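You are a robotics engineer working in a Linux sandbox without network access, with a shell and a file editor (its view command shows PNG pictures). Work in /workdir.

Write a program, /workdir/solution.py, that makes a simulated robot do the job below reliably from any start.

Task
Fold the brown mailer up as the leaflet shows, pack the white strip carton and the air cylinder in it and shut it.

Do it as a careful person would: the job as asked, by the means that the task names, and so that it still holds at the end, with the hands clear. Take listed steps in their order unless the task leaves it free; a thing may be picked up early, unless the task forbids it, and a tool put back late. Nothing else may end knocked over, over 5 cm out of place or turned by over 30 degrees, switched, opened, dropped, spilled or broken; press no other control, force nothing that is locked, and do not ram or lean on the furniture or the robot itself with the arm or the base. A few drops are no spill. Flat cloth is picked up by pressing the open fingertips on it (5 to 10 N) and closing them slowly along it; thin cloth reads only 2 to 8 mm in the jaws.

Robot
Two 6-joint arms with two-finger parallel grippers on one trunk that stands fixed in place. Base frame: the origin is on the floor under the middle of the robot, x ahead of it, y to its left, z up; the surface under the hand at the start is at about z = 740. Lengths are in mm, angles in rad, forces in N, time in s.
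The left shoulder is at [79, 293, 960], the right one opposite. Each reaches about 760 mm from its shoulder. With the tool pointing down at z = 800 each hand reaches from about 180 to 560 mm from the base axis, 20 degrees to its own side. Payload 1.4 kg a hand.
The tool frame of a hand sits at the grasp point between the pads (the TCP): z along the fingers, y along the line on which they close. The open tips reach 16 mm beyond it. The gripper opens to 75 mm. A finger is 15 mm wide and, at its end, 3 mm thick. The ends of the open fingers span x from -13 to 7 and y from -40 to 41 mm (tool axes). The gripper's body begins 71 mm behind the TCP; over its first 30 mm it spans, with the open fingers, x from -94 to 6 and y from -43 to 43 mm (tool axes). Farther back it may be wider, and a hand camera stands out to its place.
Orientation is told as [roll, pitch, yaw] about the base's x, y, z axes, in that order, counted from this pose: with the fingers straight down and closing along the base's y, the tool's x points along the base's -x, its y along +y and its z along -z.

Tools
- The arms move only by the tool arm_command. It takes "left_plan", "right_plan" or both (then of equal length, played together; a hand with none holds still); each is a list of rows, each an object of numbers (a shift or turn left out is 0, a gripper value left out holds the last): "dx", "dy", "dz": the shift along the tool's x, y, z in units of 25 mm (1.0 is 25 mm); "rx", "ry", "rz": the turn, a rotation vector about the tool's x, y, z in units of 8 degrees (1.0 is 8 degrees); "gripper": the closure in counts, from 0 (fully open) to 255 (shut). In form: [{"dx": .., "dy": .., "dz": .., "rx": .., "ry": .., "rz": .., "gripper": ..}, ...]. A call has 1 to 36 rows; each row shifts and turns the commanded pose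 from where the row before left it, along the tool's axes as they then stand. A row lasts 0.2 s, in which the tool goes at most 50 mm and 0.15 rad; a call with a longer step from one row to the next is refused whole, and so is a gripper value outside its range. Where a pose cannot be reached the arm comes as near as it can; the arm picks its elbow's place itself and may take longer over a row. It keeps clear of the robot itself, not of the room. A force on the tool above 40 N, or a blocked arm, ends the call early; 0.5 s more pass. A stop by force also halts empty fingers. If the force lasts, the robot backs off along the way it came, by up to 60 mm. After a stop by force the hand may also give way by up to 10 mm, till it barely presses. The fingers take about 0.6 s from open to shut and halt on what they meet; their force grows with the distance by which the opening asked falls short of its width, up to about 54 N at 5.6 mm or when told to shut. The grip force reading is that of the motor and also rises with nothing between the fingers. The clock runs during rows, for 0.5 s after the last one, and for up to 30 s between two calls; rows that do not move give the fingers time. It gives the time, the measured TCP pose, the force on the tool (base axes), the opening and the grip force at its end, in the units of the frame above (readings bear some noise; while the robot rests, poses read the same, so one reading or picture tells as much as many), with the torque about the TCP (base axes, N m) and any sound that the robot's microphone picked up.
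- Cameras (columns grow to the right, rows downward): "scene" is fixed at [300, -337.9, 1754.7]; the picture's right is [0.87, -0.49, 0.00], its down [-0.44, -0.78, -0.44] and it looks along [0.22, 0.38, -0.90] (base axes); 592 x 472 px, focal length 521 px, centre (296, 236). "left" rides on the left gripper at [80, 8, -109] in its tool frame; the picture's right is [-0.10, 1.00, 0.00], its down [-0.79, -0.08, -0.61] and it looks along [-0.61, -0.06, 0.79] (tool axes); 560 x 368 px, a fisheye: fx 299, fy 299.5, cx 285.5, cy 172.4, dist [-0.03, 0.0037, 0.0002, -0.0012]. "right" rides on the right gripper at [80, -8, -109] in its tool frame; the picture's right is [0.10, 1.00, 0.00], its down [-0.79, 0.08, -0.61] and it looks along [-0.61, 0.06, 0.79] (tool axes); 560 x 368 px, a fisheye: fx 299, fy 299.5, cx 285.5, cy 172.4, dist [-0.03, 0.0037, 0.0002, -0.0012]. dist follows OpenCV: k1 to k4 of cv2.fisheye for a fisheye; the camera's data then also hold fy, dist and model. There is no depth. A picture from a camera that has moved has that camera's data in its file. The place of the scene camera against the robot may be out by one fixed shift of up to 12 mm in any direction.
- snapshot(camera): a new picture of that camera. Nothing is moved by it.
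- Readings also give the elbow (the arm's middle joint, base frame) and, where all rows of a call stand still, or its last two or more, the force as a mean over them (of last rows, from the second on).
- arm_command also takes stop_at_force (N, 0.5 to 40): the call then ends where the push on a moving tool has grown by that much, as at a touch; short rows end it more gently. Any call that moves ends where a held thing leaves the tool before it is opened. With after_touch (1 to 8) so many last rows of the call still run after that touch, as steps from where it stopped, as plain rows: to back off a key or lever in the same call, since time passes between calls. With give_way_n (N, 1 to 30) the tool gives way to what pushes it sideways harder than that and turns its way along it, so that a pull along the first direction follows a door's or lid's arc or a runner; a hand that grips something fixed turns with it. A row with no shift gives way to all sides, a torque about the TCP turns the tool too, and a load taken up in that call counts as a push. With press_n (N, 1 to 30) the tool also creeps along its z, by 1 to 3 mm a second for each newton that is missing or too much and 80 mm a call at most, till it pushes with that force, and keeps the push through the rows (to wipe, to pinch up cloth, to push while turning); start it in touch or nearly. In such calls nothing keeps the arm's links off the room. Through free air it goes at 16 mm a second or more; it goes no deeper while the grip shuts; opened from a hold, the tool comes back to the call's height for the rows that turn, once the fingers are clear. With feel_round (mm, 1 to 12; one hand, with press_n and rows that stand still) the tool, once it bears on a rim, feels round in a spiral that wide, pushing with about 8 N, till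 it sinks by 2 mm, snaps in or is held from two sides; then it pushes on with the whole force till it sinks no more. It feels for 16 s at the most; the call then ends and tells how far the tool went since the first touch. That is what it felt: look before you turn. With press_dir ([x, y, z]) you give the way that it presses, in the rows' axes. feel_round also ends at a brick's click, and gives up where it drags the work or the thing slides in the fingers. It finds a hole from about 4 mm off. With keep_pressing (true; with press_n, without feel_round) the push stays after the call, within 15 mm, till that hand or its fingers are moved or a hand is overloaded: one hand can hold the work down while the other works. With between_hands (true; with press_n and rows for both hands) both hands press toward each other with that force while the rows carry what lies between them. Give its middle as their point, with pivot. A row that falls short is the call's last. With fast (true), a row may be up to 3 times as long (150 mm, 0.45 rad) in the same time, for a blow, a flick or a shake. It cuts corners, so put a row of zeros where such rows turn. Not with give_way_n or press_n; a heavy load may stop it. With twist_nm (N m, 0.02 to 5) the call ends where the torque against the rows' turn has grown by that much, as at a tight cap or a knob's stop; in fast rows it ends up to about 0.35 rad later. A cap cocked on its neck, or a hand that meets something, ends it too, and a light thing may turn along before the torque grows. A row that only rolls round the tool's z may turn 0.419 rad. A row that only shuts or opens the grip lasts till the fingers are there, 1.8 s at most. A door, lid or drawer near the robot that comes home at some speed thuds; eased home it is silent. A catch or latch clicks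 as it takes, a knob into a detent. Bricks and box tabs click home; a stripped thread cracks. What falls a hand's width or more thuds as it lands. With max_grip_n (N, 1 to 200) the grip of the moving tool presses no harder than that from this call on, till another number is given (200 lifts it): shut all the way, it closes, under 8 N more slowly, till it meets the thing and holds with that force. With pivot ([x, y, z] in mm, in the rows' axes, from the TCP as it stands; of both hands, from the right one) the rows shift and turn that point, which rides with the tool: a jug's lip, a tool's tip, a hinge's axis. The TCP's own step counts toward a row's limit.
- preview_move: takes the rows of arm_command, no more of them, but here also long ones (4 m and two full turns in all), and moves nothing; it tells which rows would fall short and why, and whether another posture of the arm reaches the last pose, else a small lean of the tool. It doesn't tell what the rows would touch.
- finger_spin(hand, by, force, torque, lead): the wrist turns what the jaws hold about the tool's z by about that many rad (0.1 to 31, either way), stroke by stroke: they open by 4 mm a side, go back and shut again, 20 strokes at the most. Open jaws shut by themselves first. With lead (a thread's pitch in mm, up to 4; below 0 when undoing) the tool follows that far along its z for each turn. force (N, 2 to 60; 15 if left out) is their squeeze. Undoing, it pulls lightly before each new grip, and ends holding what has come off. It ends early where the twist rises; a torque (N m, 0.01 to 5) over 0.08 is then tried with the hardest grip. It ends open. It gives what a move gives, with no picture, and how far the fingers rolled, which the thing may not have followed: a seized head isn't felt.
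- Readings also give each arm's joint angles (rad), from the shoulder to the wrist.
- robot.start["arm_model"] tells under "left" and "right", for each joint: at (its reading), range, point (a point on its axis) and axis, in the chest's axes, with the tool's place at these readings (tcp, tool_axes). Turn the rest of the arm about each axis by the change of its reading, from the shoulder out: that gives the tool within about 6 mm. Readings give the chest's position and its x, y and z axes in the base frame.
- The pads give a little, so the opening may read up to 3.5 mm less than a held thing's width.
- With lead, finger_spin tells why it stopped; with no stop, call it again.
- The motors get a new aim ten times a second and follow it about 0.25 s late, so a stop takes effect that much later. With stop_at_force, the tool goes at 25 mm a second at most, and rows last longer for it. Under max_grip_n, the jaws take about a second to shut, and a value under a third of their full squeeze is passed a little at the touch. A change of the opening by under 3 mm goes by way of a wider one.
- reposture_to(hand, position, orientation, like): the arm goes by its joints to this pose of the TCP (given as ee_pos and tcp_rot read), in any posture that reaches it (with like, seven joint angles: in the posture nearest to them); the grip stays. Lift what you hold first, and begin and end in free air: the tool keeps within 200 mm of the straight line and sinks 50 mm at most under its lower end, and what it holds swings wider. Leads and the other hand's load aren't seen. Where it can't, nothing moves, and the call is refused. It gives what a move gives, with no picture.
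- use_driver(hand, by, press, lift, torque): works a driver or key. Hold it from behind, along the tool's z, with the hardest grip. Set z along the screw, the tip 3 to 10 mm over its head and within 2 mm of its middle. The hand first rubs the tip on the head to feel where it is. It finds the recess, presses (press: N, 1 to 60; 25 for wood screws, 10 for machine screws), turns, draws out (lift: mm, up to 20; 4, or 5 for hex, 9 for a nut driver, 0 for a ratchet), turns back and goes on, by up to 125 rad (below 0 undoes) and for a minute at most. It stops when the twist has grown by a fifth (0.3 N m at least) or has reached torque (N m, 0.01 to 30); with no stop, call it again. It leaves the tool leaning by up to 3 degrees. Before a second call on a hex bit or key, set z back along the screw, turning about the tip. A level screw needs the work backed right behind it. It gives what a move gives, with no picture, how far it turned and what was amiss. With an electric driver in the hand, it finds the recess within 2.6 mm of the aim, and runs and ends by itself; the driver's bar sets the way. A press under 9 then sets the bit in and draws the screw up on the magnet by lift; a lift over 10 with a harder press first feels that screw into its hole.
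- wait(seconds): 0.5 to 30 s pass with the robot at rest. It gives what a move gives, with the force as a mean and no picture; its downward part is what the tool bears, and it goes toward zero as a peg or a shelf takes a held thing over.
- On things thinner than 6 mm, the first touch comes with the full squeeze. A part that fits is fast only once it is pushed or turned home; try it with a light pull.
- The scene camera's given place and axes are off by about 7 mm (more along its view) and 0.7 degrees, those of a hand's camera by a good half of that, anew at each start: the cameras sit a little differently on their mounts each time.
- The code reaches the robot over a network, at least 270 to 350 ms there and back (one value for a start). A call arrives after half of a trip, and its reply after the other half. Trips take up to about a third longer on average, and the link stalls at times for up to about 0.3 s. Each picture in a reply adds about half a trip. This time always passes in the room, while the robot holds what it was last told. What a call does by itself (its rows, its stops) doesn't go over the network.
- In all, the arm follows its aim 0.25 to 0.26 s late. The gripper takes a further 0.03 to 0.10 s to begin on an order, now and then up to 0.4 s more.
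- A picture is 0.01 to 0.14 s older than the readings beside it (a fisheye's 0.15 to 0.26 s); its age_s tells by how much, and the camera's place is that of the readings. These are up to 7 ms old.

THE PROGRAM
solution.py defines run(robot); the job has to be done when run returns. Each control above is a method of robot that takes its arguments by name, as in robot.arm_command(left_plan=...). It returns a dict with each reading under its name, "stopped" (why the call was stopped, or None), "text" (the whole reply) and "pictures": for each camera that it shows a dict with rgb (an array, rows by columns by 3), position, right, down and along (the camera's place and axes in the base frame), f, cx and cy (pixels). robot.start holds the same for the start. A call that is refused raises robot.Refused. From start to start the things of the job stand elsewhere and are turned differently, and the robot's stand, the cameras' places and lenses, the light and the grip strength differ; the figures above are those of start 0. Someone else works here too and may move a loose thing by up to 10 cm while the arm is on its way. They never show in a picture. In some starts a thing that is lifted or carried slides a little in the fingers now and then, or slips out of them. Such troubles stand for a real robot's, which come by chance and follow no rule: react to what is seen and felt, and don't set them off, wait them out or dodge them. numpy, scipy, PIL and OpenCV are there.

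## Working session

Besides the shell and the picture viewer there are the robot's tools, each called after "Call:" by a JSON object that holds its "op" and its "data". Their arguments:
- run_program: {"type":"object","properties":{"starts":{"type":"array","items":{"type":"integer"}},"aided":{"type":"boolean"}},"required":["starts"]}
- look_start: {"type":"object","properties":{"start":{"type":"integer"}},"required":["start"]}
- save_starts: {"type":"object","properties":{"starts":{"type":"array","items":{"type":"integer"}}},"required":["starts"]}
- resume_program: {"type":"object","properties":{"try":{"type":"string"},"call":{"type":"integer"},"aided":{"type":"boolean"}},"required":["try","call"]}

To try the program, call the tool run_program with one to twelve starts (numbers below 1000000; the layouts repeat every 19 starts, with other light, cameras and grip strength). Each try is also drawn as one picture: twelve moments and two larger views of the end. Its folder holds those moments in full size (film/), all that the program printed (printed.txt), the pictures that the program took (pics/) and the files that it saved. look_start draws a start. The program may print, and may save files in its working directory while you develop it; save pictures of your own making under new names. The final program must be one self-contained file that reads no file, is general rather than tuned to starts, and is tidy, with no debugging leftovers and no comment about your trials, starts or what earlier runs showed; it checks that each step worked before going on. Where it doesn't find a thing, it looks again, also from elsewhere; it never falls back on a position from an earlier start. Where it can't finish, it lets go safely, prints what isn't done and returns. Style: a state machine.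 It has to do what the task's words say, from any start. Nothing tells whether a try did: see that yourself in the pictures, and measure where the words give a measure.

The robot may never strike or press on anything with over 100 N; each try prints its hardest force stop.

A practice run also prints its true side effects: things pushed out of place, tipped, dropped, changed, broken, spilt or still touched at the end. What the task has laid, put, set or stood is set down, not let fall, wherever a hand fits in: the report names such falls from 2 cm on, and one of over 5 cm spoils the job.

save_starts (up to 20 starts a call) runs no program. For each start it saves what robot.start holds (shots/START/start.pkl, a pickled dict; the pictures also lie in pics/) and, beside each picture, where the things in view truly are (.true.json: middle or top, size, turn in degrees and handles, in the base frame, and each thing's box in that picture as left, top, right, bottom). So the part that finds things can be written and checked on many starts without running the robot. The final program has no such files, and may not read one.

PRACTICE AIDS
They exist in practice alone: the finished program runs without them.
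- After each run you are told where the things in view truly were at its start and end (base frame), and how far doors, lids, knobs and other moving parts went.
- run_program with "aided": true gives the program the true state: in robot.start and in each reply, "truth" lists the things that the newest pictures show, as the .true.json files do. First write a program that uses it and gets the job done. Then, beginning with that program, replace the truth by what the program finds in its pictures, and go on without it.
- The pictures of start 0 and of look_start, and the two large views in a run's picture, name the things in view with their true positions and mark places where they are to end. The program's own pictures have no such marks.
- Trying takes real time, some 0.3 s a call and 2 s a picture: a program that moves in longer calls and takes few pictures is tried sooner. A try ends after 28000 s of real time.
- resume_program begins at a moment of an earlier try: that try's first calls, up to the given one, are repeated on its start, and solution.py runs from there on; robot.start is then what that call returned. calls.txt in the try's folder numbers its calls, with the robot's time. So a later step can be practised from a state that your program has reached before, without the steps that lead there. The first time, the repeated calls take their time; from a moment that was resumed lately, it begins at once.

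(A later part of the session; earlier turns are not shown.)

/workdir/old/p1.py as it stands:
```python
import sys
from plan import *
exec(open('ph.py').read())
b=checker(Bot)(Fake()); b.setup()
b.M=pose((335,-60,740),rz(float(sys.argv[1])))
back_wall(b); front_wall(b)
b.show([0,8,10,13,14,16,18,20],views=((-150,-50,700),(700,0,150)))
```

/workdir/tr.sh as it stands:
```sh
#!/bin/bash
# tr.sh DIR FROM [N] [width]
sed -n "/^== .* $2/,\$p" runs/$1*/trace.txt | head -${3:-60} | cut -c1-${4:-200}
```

```bash
cd /workdir; cat runs/057_start35/printed.txt | cut -c1-200; grep '^==' runs/057_start35/trace.txt | awk '{printf "%s %s %s %s| ", $3,$4,$5,""}' ; echo; ./tr.sh 057_start35 flap 120 190
```

```text
END tuck t=1239 ['M(341,18,-11.0)', 'LBe=90', 'LFe=90', 'Li=100', 'Lo=90', 'Lt=79', 'Lw=89']
survey t=0 01:09:05 | clear_table t=77 01:13:05 | turn_blank t=138 01:14:22 | turn_blank t=152 01:14:42 | turn_blank t=168 01:15:04 | turn_blank t=182 01:15:20 | crease_back t=186 01:15:22 | crease_front t=225 01:16:14 | back_wall t=253 01:16:54 | back_wall t=291 01:17:59 | back_wall t=327 01:18:38 | front_wall t=327 01:18:38 | front_wall t=369 01:19:29 | turn_back t=369 01:19:29 | turn_back t=382 01:19:53 | turn_back t=400 01:20:13 | ears right t=400 | ears right t=454 | ears left t=454 | ears left t=504 | square t=504 01:22:09 | crease_side left t=536 | crease_side left t=612 | roll_side left t=612 | roll_side left t=677 | crease_side right t=677 | crease_side right t=738 | roll_side right t=738 | roll_side right t=800 | pack carton t=800 | pack carton t=844 | pack cylinder t=844 | pack cylinder t=880 | wing left t=880 | wing left t=920 | wing right t=920 | wing right t=961 | flap t=961 01:31:28 | flap t=1000 01:32:05 | tuck t=1000 01:32:05 | tuck t=1057 01:32:58 | tuck t=1110 01:33:49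 | tuck t=1166 01:34:36 | tuck t=1227 01:35:35 | 
== 371 flap t=961 01:31:28
372 anchor:6 left(-0.6,-0.3,-0.9) t=965.5
373 anchor:6 right(-0.0,0.5,0.4) t=966.6
374 flap:11 l(60,73,219)d(0,2,-3)F(1,-1,-2)w40 flap=-1 lid=6
375 flap:12 l(60,73,219)d(0,2,-3)F(2,0,-0)w2 flap=-2 lid=5
376 flap:15 l(6,73,172)d(-3,3,-2)F(-3,0,8)w2 M(397,8,-3.0) flap=83 LFe=90 Lo=90 lid=18
377 flap:16 #45 scene
378 flap:17
379 flap:19 l(26,73,204)d(-1,2,-2)F(2,-1,-1)w2 M(399,6,-2.0) flap=47 lid=10 Ri=100
380 flap:20 l(26,73,204)d(-1,0,-2)F(-1,0,-1)w20 lid=9
381 flap:21 l(15,200,225)d(-1,1,1)F(-1,-0,-2)w40 RBe=90
382 rise:7 l(-45,200,130)d(0,1,0)F(1,0,0)w40 r(-45,-200,130)d(0,-0,-0)F(0,-0,-0)w60 LBe=90 LFe=90
383 see:5 #46 scene
   see 0.76 M(399,7,-2.2) err(-0.7,-2.3,0.0) sd(0.4,0.6,0.2) F=86~1/? B=93~3/? flap=46~8/? LFe=81~2/90 LBe=80~2/90 Lo=88~1/90 Lt=7~6/80 Li=67~7/100 Lw=85~2/84 RFe=94~7/90 RBe=82~4/90 Ro=92~1
   see 0.74 M(399,6,-2.2) err(-0.7,-2.5,0.1) sd(0.4,0.7,0.3) F=86~1/? B=97~3/? flap=-9~4/? LFe=81~2/90 LBe=80~2/90 Lo=88~1/90 Lt=7~6/80 Li=67~7/100 Lw=85~3/84 RFe=94~7/90 RBe=81~5/90 Ro=92~1
== 383 flap t=1000 01:32:05
== 383 tuck t=1000 01:32:05
384 anchor:6 left(0.2,0.8,-0.7) t=1003.9
385 anchor:6 right(0.3,0.4,0.1) t=1004.9
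386 take_wedg:10 r(42,-0,214)d(0,-0,-5)F(6,3,2)w58 B=86 flap=47 lid=9
387 take_wedg:12 r(14,0,195)d(8,-4,-6)F(5,2,3)w58 flap=50 lid=15
388 take_wedg:13 r(5,0,184)d(7,-4,-4)F(1,1,4)w58 flap=62 lid=19
389 take_wedg:13 r(-2,3,178)d(7,-7,-6)F(-1,-1,4)w54 flap=71 lid=23 Ri=100
390 take_wedg:13 r(-2,5,173)d(1,-10,-6)F(4,0,4)w49 flap=76 lid=27 Rt=79
391 take_wedg:14 #47 scene
392 take_wedg:18 r(0,5,167)d(-2,-8,-4)F(0,-1,6)w38 M(399,7,-1.8) flap=81 F=84
393 take_wedg:19 #48 scene
394 tuck:9 r(-50,0,93)d(5,2,7)F(-1,-0,4)w38 M(392,10,-3.1) flap=111 Lw=88 lid=55 RFe=90 Ri=93 Ro=90 Rt=86 Rw=88
395 tuck:10 #49 scene lid=56
396 tuck:12 r(-53,-0,78)d(-1,2,1)F(1,0,2)w38 flap=105 lid=69
397 tuck:14 r(-54,-0,69)d(-1,2,3)F(1,-1,2)w38 flap=104 lid=73
398 tuck:15 #50 scene
399 tuck:17 r(-28,-0,90)d(1,1,2)F(-2,-1,2)w55 M(393,9,-2.8) B=87 flap=93 Lw=89 lid=76 Rw=89
400 tuck:18 #51 scene
401 tuck:20 r(-32,-0,62)d(-5,-7,-2)F(-3,-2,12)w64 M(390,7,-2.3) flap=84 Lt=79 lid=95
402 tuck:21 #52 scene
403 tuck:22
404 tuck:23 r(-32,0,94)d(-2,-2,-4)F(-2,0,-1)w64 M(390,8,-2.4)
405 tuck:24
406 rise:7 l(-45,200,130)d(-0,-0,0)F(-1,1,0)w40 r(-45,-200,130)d(-2,2,-1)F(3,0,0)w64 M(390,8,-2.0) LBe=90 Li=100 Lo=90 RBe=90
407 see:5 #53 scene
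   see 0.82 M(391,8,-2.6) err(0.5,-2.5,-0.4) sd(0.4,0.8,0.2) F=86~1/? B=86~1/? lid=76~20/? flap=91~2/? LFe=82~2/90 LBe=81~2/90 Lo=89~1/90 Lt=5~5/79 Li=63~6/100 Lw=90~7/89 RFe=93~7/90 RBe=82~
   see 0.83 M(391,10,-2.7) err(0.5,-1.4,-0.4) sd(0.4,0.7,0.2) F=85~1/? B=86~1/? lid=47~1/? flap=64~23/? LFe=84~2/90 LBe=82~2/90 Lo=90~1/90 Lt=4~5/79 Li=63~7/100 Lw=83~2/89 RFe=93~7/90 RBe=80
== 407 tuck t=1057 01:32:58
408 anchor:6 left(-0.2,0.3,0.2) t=1060.4
409 anchor:6 right(-1.4,1.0,-1.5) t=1061.4
410 take_wedg:10 r(-48,0,166)d(-0,1,5)F(3,1,1)w58 M(390,8,-2.5) B=87 flap=84 F=84 lid=95
411 take_wedg:12 r(-55,0,133)d(9,-2,-1)F(2,2,1)w58 M(390,8,-2.4) RFe=90 Ri=93 Ro=90
412 take_wedg:13 r(-55,0,118)d(22,-6,-6)F(3,1,0)w58 RBe=90
413 take_wedg:13 r(-66,4,115)d(24,-11,-7)F(2,1,0)w54
414 take_wedg:13 r(-65,9,112)d(20,-15,-7)F(1,1,-0)w49
415 take_wedg:14 #54 scene
416 take_wedg:18 r(-59,9,110)d(15,-18,-9)F(2,1,0)w38
417 take_wedg:19 #55 scene
418 tuck:9 r(-43,0,93)d(-6,-14,-13)F(2,3,-0)w38
419 tuck:10 #56 scene
420 tuck:12 r(-46,0,78)d(-7,-12,-13)F(-0,-0,0)w38 LFe=90
421 tuck:14 r(-46,0,75)d(-4,-11,-13)F(1,3,-1)w38
422 tuck:15 #57 scene
423 tuck:17 r(-20,0,96)d(-9,-11,-15)F(-1,0,-1)w56 M(370,6,-2.8) Lw=89
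424 tuck:18 #58 scene
425 tuck:20 r(-24,0,62)d(-15,-14,-2)F(-4,-6,16)w64 M(368,6,-3.7) LFe=90 Ri=94
426 tuck:21 #59 scene lid=96
427 tuck:22 M(368,7,-3.4)
428 tuck:23 r(-24,0,94)d(-1,-2,-5)F(-0,-0,-1)w64 M(371,10,-3.9) Lw=89
429 tuck:24
430 rise:7 l(-45,200,130)d(1,0,-1)F(1,-0,1)w40 r(-45,-200,130)d(-2,2,-4)F(-4,0,-2)w64 M(371,10,-4.0) LBe=90 Li=100 Lo=90 RBe=90
431 see:5 #60 scene
   see 0.83 M(371,12,-4.2) err(-0.5,-1.4,0.1) sd(0.4,1.0,0.2) F=85~1/? B=85~1/? lid=82~20/? flap=89~7/? LFe=83~2/90 LBe=83~2/90 Lo=90~1/90 Lt=4~5/79 Li=61~7/100 Lw=90~7/89 RFe=92~7/90 RBe=77
   see 0.86 M(371,13,-4.2) err(-0.5,0.4,-0.0) sd(0.4,0.7,0.2) F=85~1/? B=85~1/? lid=48~1/? flap=45~19/? LFe=86~2/90 LBe=85~2/90 Lo=91~1/90 Lt=4~5/79 Li=62~7/100 Lw=85~2/89 RFe=92~7/90 RBe=78
== 431 tuck t=1110 01:33:49
432 rise:7 l(-45,200,130)d(1,-1,-0)F(2,-0,0)w40 r(-45,-200,130)d(-1,1,-0)F(2,0,0)w64
433 anchor:6 left(1.1,-0.8,-0.4) t=1115.9
434 anchor:6 right(-0.2,0.6,-0.4) t=1116.9
435 take_wedg:10 r(-47,0,166)d(-0,1,3)F(1,1,1)w58 M(371,10,-3.9) B=87 flap=84 F=84 lid=96
436 take_wedg:12 r(-54,0,133)d(8,-3,-3)F(-3,-3,-1)w58 RFe=90 Ri=94 Ro=90
437 take_wedg:13 r(-53,0,118)d(21,-6,-8)F(4,2,0)w58 RBe=90
438 take_wedg:13 r(-64,4,116)d(26,-12,-8)F(3,4,0)w55
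439 take_wedg:13 r(-63,10,113)d(21,-15,-8)F(1,1,0)w49 Li=100
440 take_wedg:14 #61 scene
441 take_wedg:18 r(-58,10,110)d(16,-18,-9)F(1,1,1)w38 RBe=90
442 take_wedg:19 #62 scene
443 tuck:9 r(-41,0,93)d(-6,-15,-13)F(1,0,-0)w38
444 tuck:10 #63 scene
445 tuck:12 r(-44,0,78)d(-5,-12,-12)F(-0,-0,1)w38 LFe=90
446 tuck:14 r(-45,0,75)d(-4,-10,-11)F(0,0,1)w38 M(371,10,-4.0)
447 tuck:15 #64 scene
448 tuck:17 r(-19,0,96)d(-8,-12,-16)F(1,2,-2)w55 M(350,8,-4.1)
449 tuck:18 #65 scene
450 tuck:20 r(-23,0,62)d(-15,-16,-1)F(-4,-7,20)w64 M(347,9,-4.4) flap=83 RBe=90
451 tuck:21 #66 scene
452 tuck:22 M(347,9,-4.2)
453 tuck:23 r(-23,0,94)d(-2,-2,-5)F(-0,-0,-0)w64 M(352,14,-4.4) Lw=89
454 tuck:24
455 rise:7 l(-45,200,130)d(1,-0,-1)F(0,0,0)w40 r(-45,-200,130)d(-2,0,-2)F(-0,1,-1)w64 M(352,14,-4.0) LBe=90 Li=100 Lo=90 RBe=90
456 see:5 #67 scene
   see 0.79 M(352,14,-4.4) err(-1.1,-2.8,-0.2) sd(0.8,1.0,0.3) F=87~1/? B=84~1/? lid=81~19/? flap=89~7/? LFe=81~2/90 LBe=81~2/90 Lo=88~1/90 Lt=3~5/79 Li=58~7/100 Lw=90~7/89 RFe=92~7/90 RBe=7
   see 0.77 M(351,19,-4.8) err(-2.2,1.5,-0.5) sd(0.6,0.6,0.2) F=88~1/? B=83~1/? lid=49~1/? flap=44~16/? LFe=86~2/90 LBe=86~2/90 Lo=92~1/90 Lt=4~5/79 Li=62~7/100 Lw=86~2/89 RFe=92~7/90 RBe=77
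== 456 tuck t=1166 01:34:36
457 rise:7 l(-45,200,130)d(1,0,-0)F(-3,-1,-1)w40 r(-45,-200,130)d(2,0,1)F(2,0,1)w64
458 anchor:6 left(1.1,0.2,-0.5) t=1171.6
459 anchor:6 right(2.1,0.3,0.7) t=1172.6
460 take_wedg:10 r(-83,-0,91)d(0,-1,3)F(0,-0,3)w58 M(352,14,-4.4) B=87 flap=83 F=84 lid=96
461 take_wedg:12 r(-72,0,59)d(12,-1,6)F(-1,-2,1)w58
462 take_wedg:13 r(-63,0,47)d(22,-0,15)F(-1,-1,2)w58 M(360,14,-4.8)
463 take_wedg:13 r(-71,0,32)d(32,2,30)F(-1,-1,5)w54 M(363,16,-5.3)
464 take_wedg:13 r(-68,-1,22)d(32,6,42)F(-2,-3,8)w49 M(367,18,-5.9)
465 take_wedg:14 #68 scene
466 take_wedg:18 r(-62,-1,23)d(28,5,44)F(-0,0,6)w43 right hand out of reach, approached as far as the arm can: row 1 (row 1: the arm would meet the robot's body; short by 3.0 mm and 0.052 ra
467 take_wedg:18 r(-62,-1,23)d(28,6,41)F(-1,0,3)w38 right hand out of reach, approached as far as the arm can: row 1 (row 1: the arm would meet the robot's body; short by 6.0 mm and 0.087 ra
468 take_wedg:18 r(-62,-1,23)d(28,6,41)F(-0,0,6)w38 right hand out of reach, approached as far as the arm can: row 1 (row 1: the arm would meet the robot's body; short by 5.0 mm and 0.07 rad
469 take_wedg:18 r(-62,-1,23)d(28,6,41)F(-0,-0,5)w38 right hand out of reach, approached as far as the arm can: row 1 (row 1: the arm would meet the robot's body; short by 4.0 mm and 0.052 r
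470 take_wedg:19 #69 scene
471 tuck:9 r(-40,0,93)d(-4,-15,-15)F(-0,-1,-1)w38 M(364,15,-4.8) RBe=90
472 tuck:10 #70 scene
473 tuck:12 r(-43,0,78)d(-3,-10,-10)F(0,0,1)w38
474 tuck:14 r(-44,0,75)d(-2,-9,-8)F(0,-0,0)w38
475 tuck:15 #71 scene
476 tuck:17 r(-18,0,96)d(-7,-11,-15)F(-1,-1,0)w55 M(340,17,-10.6) flap=84 Lw=89
477 tuck:18 #72 scene
```

View /workdir/runs/057_start35/film.png

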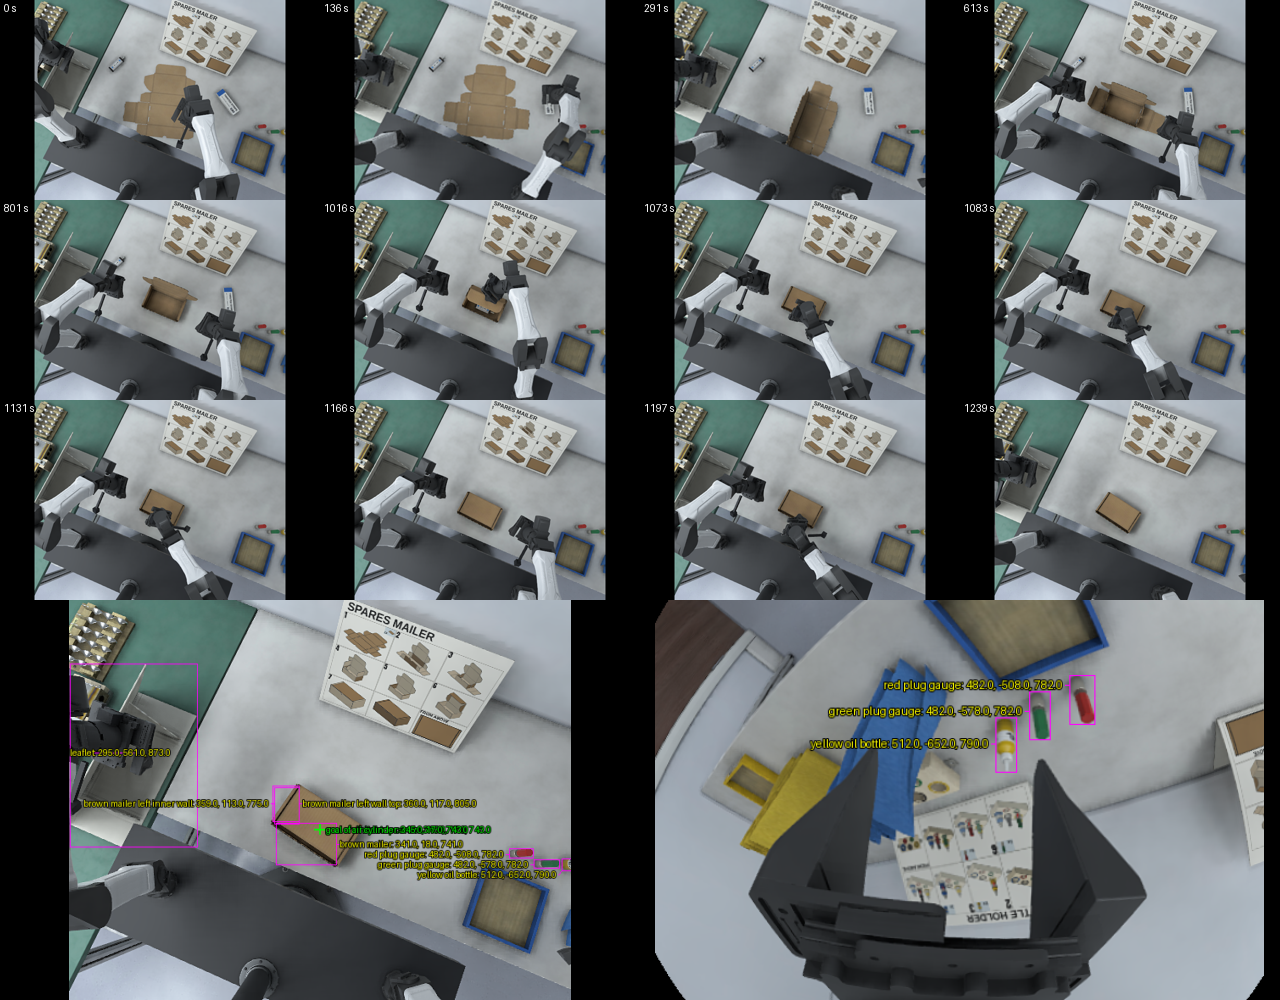

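```bash
cd /workdir; cat runs/057_start36/printed.txt | cut -c1-200; ./tr.sh 057_start36 flap 100 170 | grep -v 'anchor\|scene$' | sed -E 's/ [LR][FB]e=[0-9]+(~[0-9]+\/[0-9?]+)?//g; s/ [LR][oti]=[0-9]+~[0-9]+\/[0-9?]+//g'; ls runs/057_start35/pics | tail -30 | tr '\n' ' '
```

```text
TROUBLE 291 roll_side right a move was cut short (stopped in row 5 (right hand): the arm was blocked (hand on something outside) [('roll_side', 1524), ('latch', 1536), ('move', 914)]
END tuck t=1573 ['M(477,-7,8.0)', 'Lt=76', 'Lw=88']
== 376 flap t=956 01:30:45
379 flap:11 l(58,73,219)d(2,2,-3)F(1,0,-1)w40 flap=-1 lid=5
380 flap:12 l(58,73,219)d(1,1,-3)F(1,1,1)w2
381 flap:15 l(5,73,172)d(-2,2,-3)F(-3,1,6)w2 M(379,17,-2.0) flap=84 Lo=90 lid=17
383 flap:17
384 flap:19 l(24,73,203)d(-1,0,-4)F(-0,0,0)w2 M(380,16,-1.0) flap=48 lid=9 Ri=100
385 flap:20 l(24,73,203)d(-1,0,-3)F(-1,1,-0)w20 lid=8
386 flap:21 l(15,200,225)d(-1,0,1)F(-3,-1,-2)w40 M(380,16,-1.2) F=83
387 rise:7 l(-45,200,130)d(2,1,-0)F(4,-0,-0)w40 r(-45,-200,130)d(1,0,-0)F(1,0,-0)w60 M(380,16,-1.0) Li=102
   see 0.82 M(378,13,-1.3) err(-1.8,1.3,0.2) sd(0.4,0.6,0.2) F=84~1/? B=91~3/? flap=46~9/? Lw=83~2/82
   see 0.77 M(378,12,-1.4) err(-1.7,0.4,0.1) sd(0.4,0.7,0.2) F=84~1/? B=90~3/? lid=4~4/? flap=9~2/? Lw=81~2/82 R
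== 388 flap t=994 01:31:26
== 388 tuck t=994 01:31:26
391 take_wedg:10 r(39,0,214)d(-0,-0,-5)F(3,2,2)w58 B=87 flap=48 lid=8
392 take_wedg:12 r(12,0,193)d(9,-3,-5)F(0,-0,0)w58 flap=51 lid=15
393 take_wedg:13 r(3,0,182)d(13,-3,-3)F(1,-1,4)w58 flap=66 lid=16
394 take_wedg:13 r(-8,2,175)d(10,-5,-5)F(-0,-0,5)w54 flap=74 lid=23 Ri=100
395 take_wedg:13 r(-7,4,170)d(6,-7,-6)F(-3,-3,5)w50 M(380,16,-1.3) flap=79 F=83 lid=25
397 take_wedg:18 r(-5,4,164)d(3,-3,-3)F(0,0,6)w38 flap=85
399 tuck:9 r(-48,0,93)d(-4,-1,-4)F(-2,1,2)w38 flap=88 Lw=88 lid=66 Ro=90 Rw=88
401 tuck:12 r(-51,0,78)d(-4,-1,-3)F(-0,0,0)w38 M(388,15,-2.0) flap=76 Li=102 Lw=89 lid=75 Rw=89
402 tuck:14 r(-51,0,74)d(-4,-2,-3)F(-2,-0,3)w38 M(389,15,-2.0) flap=72 lid=77
404 tuck:17 r(-25,0,94)d(-0,-5,-5)F(-0,0,1)w55 flap=54 lid=79
406 tuck:20 r(-29,0,63)d(1,-5,2)F(-3,-2,10)w64 flap=5 lid=92
408 tuck:22 flap=3
409 tuck:23 r(-29,0,94)d(3,-0,-2)F(-0,-1,-0)w64 M(389,16,-2.0) flap=20 lid=78
410 tuck:24 lid=77
411 rise:7 l(-45,200,130)d(-1,0,-1)F(1,1,0)w40 r(-45,-200,130)d(-1,1,-2)F(-0,0,-0)w64 M(388,13,-1.0) Lo=90 Lw=88 Ri=101 Rw=88
   see 0.95 M(386,11,-1.5) err(-2.0,2.1,-0.0) sd(0.7,0.7,0.2) F=85~1/? B=86~1/? lid=67~5/? flap=55~10/? Lw=90~7/
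   see 0.95 M(386,10,-1.4) err(-2.0,1.8,0.0) sd(0.7,0.7,0.2) F=85~1/? B=86~1/? lid=66~4/? flap=52~12/? Lw=77~2/8
== 412 tuck t=1050 01:32:28
415 take_wedg:10 r(-75,0,125)d(-0,0,3)F(-0,0,1)w58 M(388,13,-1.8) B=87 flap=23 F=83 lid=63
416 take_wedg:12 r(-71,0,92)d(9,1,2)F(1,3,1)w58 M(395,12,-2.4) flap=31 Lw=89 lid=76 Rw=89
417 take_wedg:13 r(-66,0,78)d(24,0,8)F(2,4,-0)w58 M(414,11,-3.3) lid=79
418 take_wedg:13 r(-76,-0,66)d(34,-0,18)F(2,2,1)w54 M(414,11,-3.0) Li=102 lid=80
419 take_wedg:13 r(-72,0,55)d(30,-2,20)F(1,1,3)w49 M(415,11,-3.0) lid=85
421 take_wedg:18 r(-66,0,54)d(26,-4,18)F(0,1,1)w38 M(416,11,-3.0) lid=86
423 tuck:9 r(-43,0,93)d(-5,-11,-15)F(-0,0,-1)w38 lid=82
425 tuck:12 r(-46,0,78)d(-4,-11,-11)F(0,-1,2)w38 flap=32 lid=86
426 tuck:14 r(-46,0,75)d(-3,-10,-10)F(-0,-1,1)w38 lid=87
428 tuck:17 r(-20,0,96)d(-8,-9,-14)F(-2,-3,0)w55 flap=30 lid=84
430 tuck:20 r(-24,0,62)d(-3,-10,1)F(-1,-2,13)w64 flap=-4 lid=93
432 tuck:22 flap=-13 lid=94
433 tuck:23 r(-24,0,94)d(3,1,-1)F(1,-0,-2)w64 M(417,11,-3.0) flap=4 lid=80
434 tuck:24 lid=79
435 rise:7 l(-45,200,130)d(-1,1,0)F(-1,0,0)w40 r(-45,-200,130)d(-2,0,-3)F(0,0,-1)w64 M(416,10,-2.0) Lo=90 Lw=88 Rt=78 Rw=88
   see 0.87 M(409,7,-2.4) err(-7.0,2.0,0.1) sd(0.4,0.6,0.3) F=91~2/? B=82~1/? lid=57~2/? flap=93~24/? Lw=83~2/88
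   see 0.81 M(409,5,-2.4) err(-7.0,-0.8,0.1) sd(0.4,0.5,0.3) F=90~2/? B=82~1/? lid=36~2/? flap=53~23/? Lw=84~2/8
== 436 tuck t=1106 01:33:35
437 rise:7 l(-45,200,130)d(0,1,0)F(-4,0,0)w40 r(-45,-200,130)d(-1,-0,-1)F(-5,-0,-0)w64
440 take_wedg:10 r(-52,0,155)d(0,0,4)F(2,1,1)w58 M(416,10,-2.3) B=87 flap=5 F=83 lid=61
441 take_wedg:12 r(-57,0,121)d(12,0,3)F(4,2,1)w58 M(416,10,-2.6) flap=8 lid=65 Ri=101 Ro=90
442 take_wedg:13 r(-55,0,107)d(27,-5,-1)F(4,3,0)w58 M(417,10,-2.6) lid=71
443 take_wedg:13 r(-69,4,100)d(35,-7,4)F(4,2,0)w54 M(416,10,-2.4) Li=102 Lw=89 lid=73 Rw=89
444 take_wedg:13 r(-64,6,93)d(30,-9,4)F(1,-0,1)w48 lid=77
446 take_wedg:18 r(-58,6,91)d(27,-9,6)F(1,1,0)w38 lid=76
448 tuck:9 r(-38,0,93)d(-1,-8,-7)F(-1,0,2)w38 M(416,9,-2.3) lid=83
450 tuck:12 r(-41,0,78)d(1,-7,-4)F(1,2,0)w38 lid=89
451 tuck:14 r(-42,0,74)d(-0,-6,-4)F(0,-0,1)w38 lid=91
453 tuck:17 r(-15,0,95)d(-6,-7,-10)F(-2,-1,1)w56 M(404,12,-1.3) flap=10
455 tuck:20 r(-19,0,62)d(-6,-11,1)F(0,-2,14)w64 flap=1 lid=92
457 tuck:22
458 tuck:23 r(-19,0,93)d(1,0,-3)F(-0,0,-2)w64 M(405,13,-1.3) flap=9 lid=81
459 tuck:24
460 rise:7 l(-45,200,130)d(1,-0,1)F(-0,-1,1)w40 r(-45,-200,130)d(-1,1,-3)F(0,-0,-1)w64 M(405,12,-1.0) Li=102 Lo=90 Lw=88 Rw=88
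   see 0.82 M(391,6,-1.1) err(-13.5,-1.9,0.3) sd(0.4,0.7,0.2) F=96~5/? B=75~1/? lid=81~17/? flap=73~10/? Lw=90~7
   see 0.92 M(403,8,-1.0) err(-2.1,0.4,0.5) sd(0.8,0.6,0.2) F=85~1/? B=87~1/? lid=58~3/? flap=54~18/? Lw=77~2/88
== 461 tuck t=1162 01:34:40
468_scene.json 468_scene.png 477_scene.json 477_scene.png 479_scene.json 479_scene.png 481_scene.json 481_scene.png 484_scene.json 484_scene.png 486_scene.json 486_scene.png 488_scene.json 488_scene.png 493_scene.json 493_scene.png 502_scene.json 502_scene.png 507_scene.json 507_scene.png 509_scene.json 509_scene.png 512_scene.json 512_scene.png 514_scene.json 514_scene.png 516_scene.json 516_scene.png 521_scene.json 521_scene.png 
```

```bash
cd /workdir; cat mont2.py; cat plan.py p1.py; cat ck.py
```

```text
import sys,pickle,mont,cv2
d=sys.argv[1]; sel=eval('['+sys.argv[2]+']'); crop=eval(sys.argv[3]) if len(sys.argv)>3 else None
cols=int(sys.argv[4]) if len(sys.argv)>4 else 2
P=mont.pics(pickle.load(open(f'runs/{d}/log.pkl','rb')))
ims=[P[i][2]['rgb'] if not crop or P[i][1]!='scene' else P[i][2]['rgb'][crop[1]:crop[3],crop[0]:crop[2]] for i in sel]
w=1400//cols
mont.montage(ims,cols,labels=[f'{i} {P[i][1]} {P[i][0][5:]}' for i in sel],w=w,h=int(w*.7))
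"""Offline geometry: hand, arm, body and box shapes, clearances and drawings."""
import glob, re, sys, pickle
from lib0 import truth, start
SRC = ''.join(open(f).read() for f in sorted(glob.glob('/workdir/src/[a-y]_*.py')))
exec(compile(re.sub(r'#@ (.*)', r'self.arms.hint(\1)', SRC), 'src', 'exec'))
from scipy.spatial import ConvexHull
np.set_printoptions(linewidth=200, suppress=True, precision=1)
def boxpts(x, y, z): return [(a, b, c) for a in x for b in y for c in z]
def cyl(a, b, r, n=10):
    a, b = np.array(a, float), np.array(b, float); d = unit(b - a); u = unit(np.cross(d, [.3, .5, .8])); v = np.cross(d, u)
    return [p + r * (math.cos(t) * u + math.sin(t) * v) for p in (a, b) for t in np.arange(n) * 2 * math.pi / n]
class Hull:
    def __init__(s, pts, name, step=6):
        s.name = name; s.V = np.array(pts, float); H = ConvexHull(s.V); s.eq = np.unique(H.equations.round(6), axis=0); s.tri = H.simplices; s.n = H.equations[:, :3]
        E = {tuple(sorted((t[i], t[(i + 1) % 3]))) for t in H.simplices for i in range(3)}
        s.S = np.vstack([np.linspace(s.V[a], s.V[b], 2 + int(np.linalg.norm(s.V[a] - s.V[b]) / step)) for a, b in E])
        s.c = s.V.mean(0); s.r = np.linalg.norm(s.V - s.c, axis=1).max()
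    def sd(s, P): return (P @ s.eq[:, :3].T + s.eq[:, 3]).max(1)
def dist(A, TA, B, TB, far=40):
    X = inv(TA) @ TB
    if np.linalg.norm(apply(X, B.c) - A.c) - A.r - B.r > far: return far
    return min(A.sd(apply(X, B.S)).min(), B.sd(apply(inv(X), A.S)).min(), far)
def sect(z, x0, t): return boxpts((x0, 6.5), (0, t), (z,))
F1 = sect(16, -8, 3) + sect(-4, -31, 7) + sect(-16, -46, 10.5)
F2 = sect(-16, -46, 10.5) + sect(-45, -84, 24) + sect(-56, -92, 26)
flip = lambda P: [(x, -y, z) for x, y, z in P]
FING = {1: [Hull(F1, 'tip+', 3), Hull(F2, 'finger+')], -1: [Hull(flip(F1), 'tip-', 3), Hull(flip(F2), 'finger-')]}
def handparts(s):
    return [Hull(boxpts((-94, 6), (-44, 44), (-82, -56)), 'body'), Hull(cyl((-45, 0, -82), (-45, 0, -190), 30), 'motor', 10),
            Hull(cyl((-15, 0, -120), (75, 8 * s, -120), 6), 'stalk'), Hull(boxpts((70, 96), (8 * s - 11, 8 * s + 11), (-130, -104)), 'cam')]
HAND = {'left': handparts(1), 'right': handparts(-1)}
S12 = start(12)
MODEL = {h: Model(S12, h) for h in HANDS}
for h in HANDS: MODEL[h].error = np.zeros(24)
def link_poses(ch, q):
    R, t = np.eye(3), np.zeros(3); out = []
    for p, a, d in zip(ch.points, ch.axes, q - ch.q0):
        S = rot(a * d); t = t + R @ (p - S @ p); R = R @ S; out.append(pose(t, R))
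    return out
def armparts(ch):
    p, a = ch.points, ch.axes; up = a[5]; c = p[5] + up * ((p[4] - p[5]) @ up); out = unit(p[4] - c)
    return [(1, Hull(cyl(p[1], p[2], 36), 'upper', 20)), (2, Hull(cyl(p[2] + [0, 0, 55], p[3], 32), 'fore', 20)),
            (3, Hull(cyl(p[3] - 36 * a[3], p[3] + 36 * a[3], 32), 'wrist', 12)), (3, Hull(cyl(p[4], p[4] + 56 * out, 30), 'yawmotor', 12)), (2, Hull(cyl(p[2] - 50 * a[2], p[2] + 50 * a[2], 45), 'elbow', 20))]
ARM = {h: armparts(MODEL[h].chain) for h in HANDS}
BODY = [Hull(boxpts((-40, 158), (-400, 400), (838, 868)), 'bar', 15)]
def parts(h, q, w):
    ch = MODEL[h].chain; T = ch.fk(q); L = link_poses(ch, q)
    return [(f, T @ pose((0, s * w / 2, 0))) for s in (1, -1) for f in FING[s]] + [(p, T) for p in HAND[h]] + [(p, L[j]) for j, p in ARM[h]]
PH = {n: Hull([(x, y, z) for x, y in v[3] for z in (0, CARD)], n, 5) for n, v in PANELS.items()}
def boxparts(M, ang): return [(PH[n], M @ T) for n, T in panel_poses(ang).items()]
def nearest(A, B, skip=lambda a, b: False):
    return min([(round(float(dist(a, Ta, b, Tb)), 1), a.name, b.name) for a, Ta in A for b, Tb in B if not skip(a.name, b.name)], default=(99, '', ''))
def lowest(A, skip=('tip+', 'tip-')): return min((round(float(apply(T, a.V)[:, 2].min() - 740), 1), a.name) for a, T in A if a.name not in skip)
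def draw(items, eye, target, size=(640, 480), f=900, im=None, proj=None):
    if proj is None:
        eye = np.array(eye, float); z = unit(np.array(target) - eye); x = unit(np.cross(z, [0, 0, 1]) if abs(z[2]) < .999 else [0, -1, 0]); C = inv(pose(eye, np.array([x, np.cross(z, x), z]).T))
        pic = dict(f=f, cx=size[0] / 2, cy=size[1] / 2)
    else: C, pic = proj
    col = np.full((size[1], size[0], 3), 235, np.uint8); zb = np.full((size[1], size[0]), 1e9)
    for (H, T), c in items:
        V = apply(C @ T, H.V)
        if V[:, 2].min() < 20: continue
        uv = lens(pic, V)
        for t, n in zip(H.tri, H.n):
            n = (C @ T)[:3, :3] @ n
            if n @ V[t[0]] > 0: continue
            x0, y0 = np.maximum(uv[t].min(0).astype(int), 0); x1, y1 = np.minimum(uv[t].max(0).astype(int) + 2, size)
            if x1 <= x0 or y1 <= y0: continue
            m = np.zeros((y1 - y0, x1 - x0), np.uint8); cv2.fillConvexPoly(m, ((uv[t] - [x0, y0]) * 16).astype(np.int32), 1, 8, 4)
            ys, xs = np.nonzero(m); ys += y0; xs += x0
            if not len(ys): continue
            d = np.clip((n @ V[t[0]]) / (n[0] * (xs - pic['cx']) / pic['f'] + n[1] * (ys - pic['cy']) / pic['f'] + n[2] - 1e-9), V[t, 2].min(), V[t, 2].max())
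            k = d < zb[ys, xs]; zb[ys[k], xs[k]] = d[k]; col[ys[k], xs[k]] = np.array(c) * (.55 + .45 * abs(n @ unit([.4, -.5, -.8])))
    return col


OBS = [(Hull(p, n, 15), np.eye(4)) for n, p in dict(tray=boxpts((150, 470), (-520, -340), (740, 778)), gauges=boxpts((370, 545), (-600, -397), (740, 825)),
    board=[(x, y, z) for x in (135, 555) for y, z in ((600, 740), (610, 740), (478, 1005), (486, 1005))],
    leaflet=[(x, y, z) for y in (-215, 205) for x, z in ((578, 740), (780, 740), (700, 1005))], leaflet2=[(x, y, z) for y in (-260, 260) for x, z in ((615, 740), (780, 740), (735, 1005))]).items()]
class Fake:
    """Ideal robot for dry runs."""
    Refused = Exception
    def __init__(s, i=12):
        s.start = dict(start(i)); s.r = dict(s.start); s.r['stopped'] = None
    def arm_command(s, **k): return s.r
    def wait(s, seconds): s.r['time_s'] += seconds + .4; return s.r
    def snapshot(s, camera): return s.r
def report(A, B, worst, extra=()):
    res = {'hands': nearest(A['left'], A['right'])}
    for h in HANDS:
        res[h[0] + '-bar'] = nearest([x for x in A[h] if x[0].name != 'upper'], [(BODY[0], np.eye(4))]); res[h[0] + '-tab'] = lowest(A[h])
        res[h[0] + '-box'] = nearest([x for x in A[h] if not x[0].name.startswith('tip')], B)
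        res[h[0] + '-tip'] = nearest([x for x in A[h] if x[0].name.startswith('tip')], [b for b in B if b[0].name != 'base'])
        if extra: res[h[0] + '-obs'] = nearest(A[h], extra)
    for key, v in res.items():
        if key not in worst or v < worst[key]: worst[key] = v
LIM = {'hands': 25, 'bar': 25, 'tab': 7, 'box': 6, 'obs': 20, 'tip': -5, 'cmd': 12, 'cam': 185}
def worst_text(worst): return ['%s=%.0f(%s)' % (k, v[0], '/'.join(v[1:])) for k, v in worst.items() if v[0] < LIM[k.split('-')[-1]]]
def scene_items(Q, W, M, ang):
    return [(x, (205, 160, 105)) for x in boxparts(M, ang)] + [(x, (110, 130, 220)) for x in parts('left', Q['left'], W['left'])] + [(x, (110, 200, 130)) for x in parts('right', Q['right'], W['right'])]
class Check(Arms):
    def setup(s, job):
        s.job = job
        for h in HANDS: s.model[h].error = np.zeros(24); s.sync(h)
        s.ang = {}; s.next = None; s.w = {h: 75. for h in HANDS}; s.frames = []; s.boxM = None; s.nextM = None; s.quiet = False; s.obs = OBS; s.miss = {}
    def hint(s, M=None, later=None, **a):
        if later is not None: s.later = later
        if later is not None and M is None: return
        s.next = {**(s.next or s.ang), **{k.replace('_', ' '): v for k, v in a.items()}}; s.nextM = M
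    def tool(s, h): return s.way[h].T if h in s.way else Arms.tool(s, h)
    def anchor(s): pass
    def sync(s, h):
        if h in s.way: s.way[h] = s.way[h].by_tip()
        else: Arms.sync(s, h)
    def width(s, h): return getattr(s, 'fake_width', {}).get(h) or max(s.w[h], 3)
    def missed(s, h, miss):
        if miss[0] > 1.5 or miss[1] > .02: s.miss[h] = max(s.miss.get(h, (0, 0)), (round(miss[0]), round(math.degrees(miss[1]))))
    def go(s, paths, step=35, turn=0.12, rest=0, **o):
        f = sys._getframe(1)
        while f.f_code.co_name in ('move', 'travel', 'firmly', 'press'): f = f.f_back
        tag = '%s:%d' % (f.f_code.co_name[:9], f.f_lineno - f.f_code.co_firstlineno)
        if o.get('max_grip_n') == 5: paths = {h: [w.but(width=41) for w in p] for h, p in paths.items()}
        s.miss = {}; P = s.rows(paths, step, turn)
        n = max(len(p) for p in P.values()); a0 = s.ang; a1 = s.next or a0; s.next = None
        M0 = s.job.box; M1 = s.nextM if s.nextM is not None else M0; s.nextM = None
        worst = {}; qs = {h: [s.q[h]] for h in P}
        for k in range(n):
            for h, p in P.items():
                s.way[h], s.q[h], s.asked[h] = p[k]; qs[h].append(s.q[h])
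                if s.way[h].width is not None: s.w[h] = s.way[h].width
            f = (k + 1) / n; ang = {x: a0.get(x, 0) + f * (a1[x] - a0.get(x, 0)) for x in a1}; M = blend(M0, M1, f)
            if s.quiet or (k % 2 and k < n - 1): continue
            report({h: parts(h, s.q[h], s.w[h]) for h in HANDS}, boxparts(M, ang), worst, s.obs)
            C = {h: parts(h, s.model[h].chain.ik(s.asked[h], TIP, s.q[h], -9, 9)[0], s.w[h]) for h in HANDS}
            worst['cam-cam'] = min(worst.get('cam-cam', (999,)), *[(round(apply(s.asked[h], HAND_CORNERS)[:, 0].min()), h) for h in HANDS])
            worst['cmd'] = min(worst.get('cmd', (99,)), nearest(C['left'], C['right']))
        s.ang = a1; s.robot.r['time_s'] += (n + rest) * .2 + .9
        s.frames.append((tag, dict(s.q), dict(s.w), M1, a1))
        if s.quiet: return
        out = worst_text(worst) + ['MISS %s %s' % x for x in s.miss.items()]
        for h in P:
            c = s.model[h].chain; Q = np.array(qs[h]); m = np.minimum(Q - c.lo, c.hi - Q).min(0)
            if m.min() < .2: out.append('%s-q%d=%.2f' % (h[0], m.argmin() + 1, m.min()))
            if np.abs(np.diff(Q, axis=0)).max() > .3: out.append('%s-jump=%.2f' % (h[0], np.abs(np.diff(Q, axis=0)).max()))
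        if out or VERBOSE: print('%2d %5.1f %-12s' % (len(s.frames) - 1, s.robot.r['time_s'], tag), *out)
    def show(s, sel, views=((-500, 0, 500),), cols=4, size=(450, 340), f=620):
        from mont import montage
        ims = []; L = []
        for i in sel:
            tag, Q, W, M, ang = s.frames[i]
            for v in views:
                c = M[:3, 3] + [0, 0, 70]; ims.append(draw(scene_items(Q, W, M, ang), c + v, c, size, f)); L.append('%d %s' % (i, tag))
        montage(ims, cols, w=size[0], h=size[1], labels=L)
VERBOSE = False
def dry(box, i=12, **angles):
    job = Job(Fake(i)); job.arms.__class__ = Check; job.arms.way = {}; job.arms.setup(job); job.box = on_table(*box); job.see = lambda angles=(), *a, **k: job.angles.update(angles); job.fit = lambda *a: (0, None, None); job.eyes.look = lambda c: None; job.eyes.clear = lambda P, m=0: np.ones(len(P), bool); job.check_pinch = lambda h: None; job.look_at = lambda name, *a, **k: job.items[name]
    job.arms.ang = {k.replace('_', ' '): v for k, v in angles.items()}; job.angles = dict(job.arms.ang)
    for n, t in (('carton', 'white strip carton'), ('cylinder', 'air cylinder')): t = truth(i)[t]; job.items[n] = on_table(*t['centre'][:2], t['yaw'])
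    return job
def play(job, state, last=None):
    while state and state != last and hasattr(job, state.split()[0]):
        print('==', state, '%.0f' % job.arms.robot.r['time_s']); state = getattr(job, state.split()[0])(*state.split()[1:])
from plan import *
j=dry(STRAIGHT,back=84,front=84,lid=7,left_front_ear=90,left_back_ear=90,right_front_ear=90,right_back_ear=90,left_outer=90,left_top=90,left_inner=90,right_outer=90,right_top=90,right_inner=90)
j.arms.quiet=True; j.rise(*HANDS); j.arms.quiet=False
j.firmly=lambda h,w,**k: j.move({h:w},**k)
j.angles.update(left_wing=0); j.angles.pop('left_wing'); j.angles.update({'left wing':82,'right wing':82}); j.arms.ang=dict(j.angles); play(j,'flap')
print([(i,f[0]) for i,f in enumerate(j.arms.frames) if f[0][:4] in ('flap','take','tuck','<lam')])
j.arms.show(eval(sys.argv[1]),views=((-150,-480,130),),cols=4)
"""clearances at logged calls: ck.py RUN calls [view]"""
from plan import *
import solution
from mont import montage
L=pickle.load(open(f'runs/{sys.argv[1]}/log.pkl','rb')); sel=eval('['+sys.argv[2]+']'); views=eval(sys.argv[3]) if len(sys.argv)>3 else ((-150,-480,130),)
A={}; M=None; ims=[]; lab=[]
for n,(tag,r,info) in enumerate(L):
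    m,a,t=solution.true_state(r); A.update(a); M=m if m is not None else M
    if n in sel:
        Q={};W={}
        for h in HANDS:
            mod=Model(L[0][1],h); mod.error=info['err'][h]; q=np.array(r[h+'_joint angles'])[JOINTS]
            T=inv(info['G'])@mod.tool(q); Q[h]=MODEL[h].chain.ik(T,TIP,q,-9,9)[0]; W[h]=r[h+'_width']
        w={}; report({h:parts(h,Q[h],W[h]) for h in HANDS},boxparts(M,A),w); print(tag,*['%s=%.0f(%s)'%(k,v[0],'/'.join(v[1:])) for k,v in w.items() if v[0]<25])
        for v in views:
            c=M[:3,3]+[0,0,110]; ims.append(draw(scene_items(Q,W,M,A),c+v,c,(450,340),560)); lab.append(tag)
montage(ims,4,w=450,h=340,labels=lab)
```

```bash
cd /workdir; python3 ck.py 057_start35 392,394,396,397 '((-10,-480,30),)'; cp pics/m.png pics/m35.png; python3 ck.py 057_start36 397,399,401,402 '((-10,-480,30),)'; python3 -c "
import cv2,numpy as np
cv2.imwrite('pics/m.png',np.vstack([cv2.imread('pics/m35.png'),cv2.imread('pics/m.png')]))"
```

```text
go 392 take_wedg:18 r-box=16(finger+/flap) r-tip=-1(tip+/flap)
go 394 tuck:9 r-box=7(finger-/flap) r-tip=-1(tip+/flap)
go 396 tuck:12 r-box=10(finger+/flap) r-tip=-1(tip+/flap)
go 397 tuck:14 r-box=10(finger+/flap) r-tip=-1(tip+/flap)
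go 397 take_wedg:18 r-box=15(finger+/flap) r-tip=-1(tip+/flap)
go 399 tuck:9 r-box=13(finger-/lid) r-tip=-1(tip+/flap)
go 401 tuck:12 r-box=10(finger-/lid) r-tip=-1(tip+/flap)
go 402 tuck:14 r-box=12(finger-/lid) r-tip=-1(tip+/flap)
```

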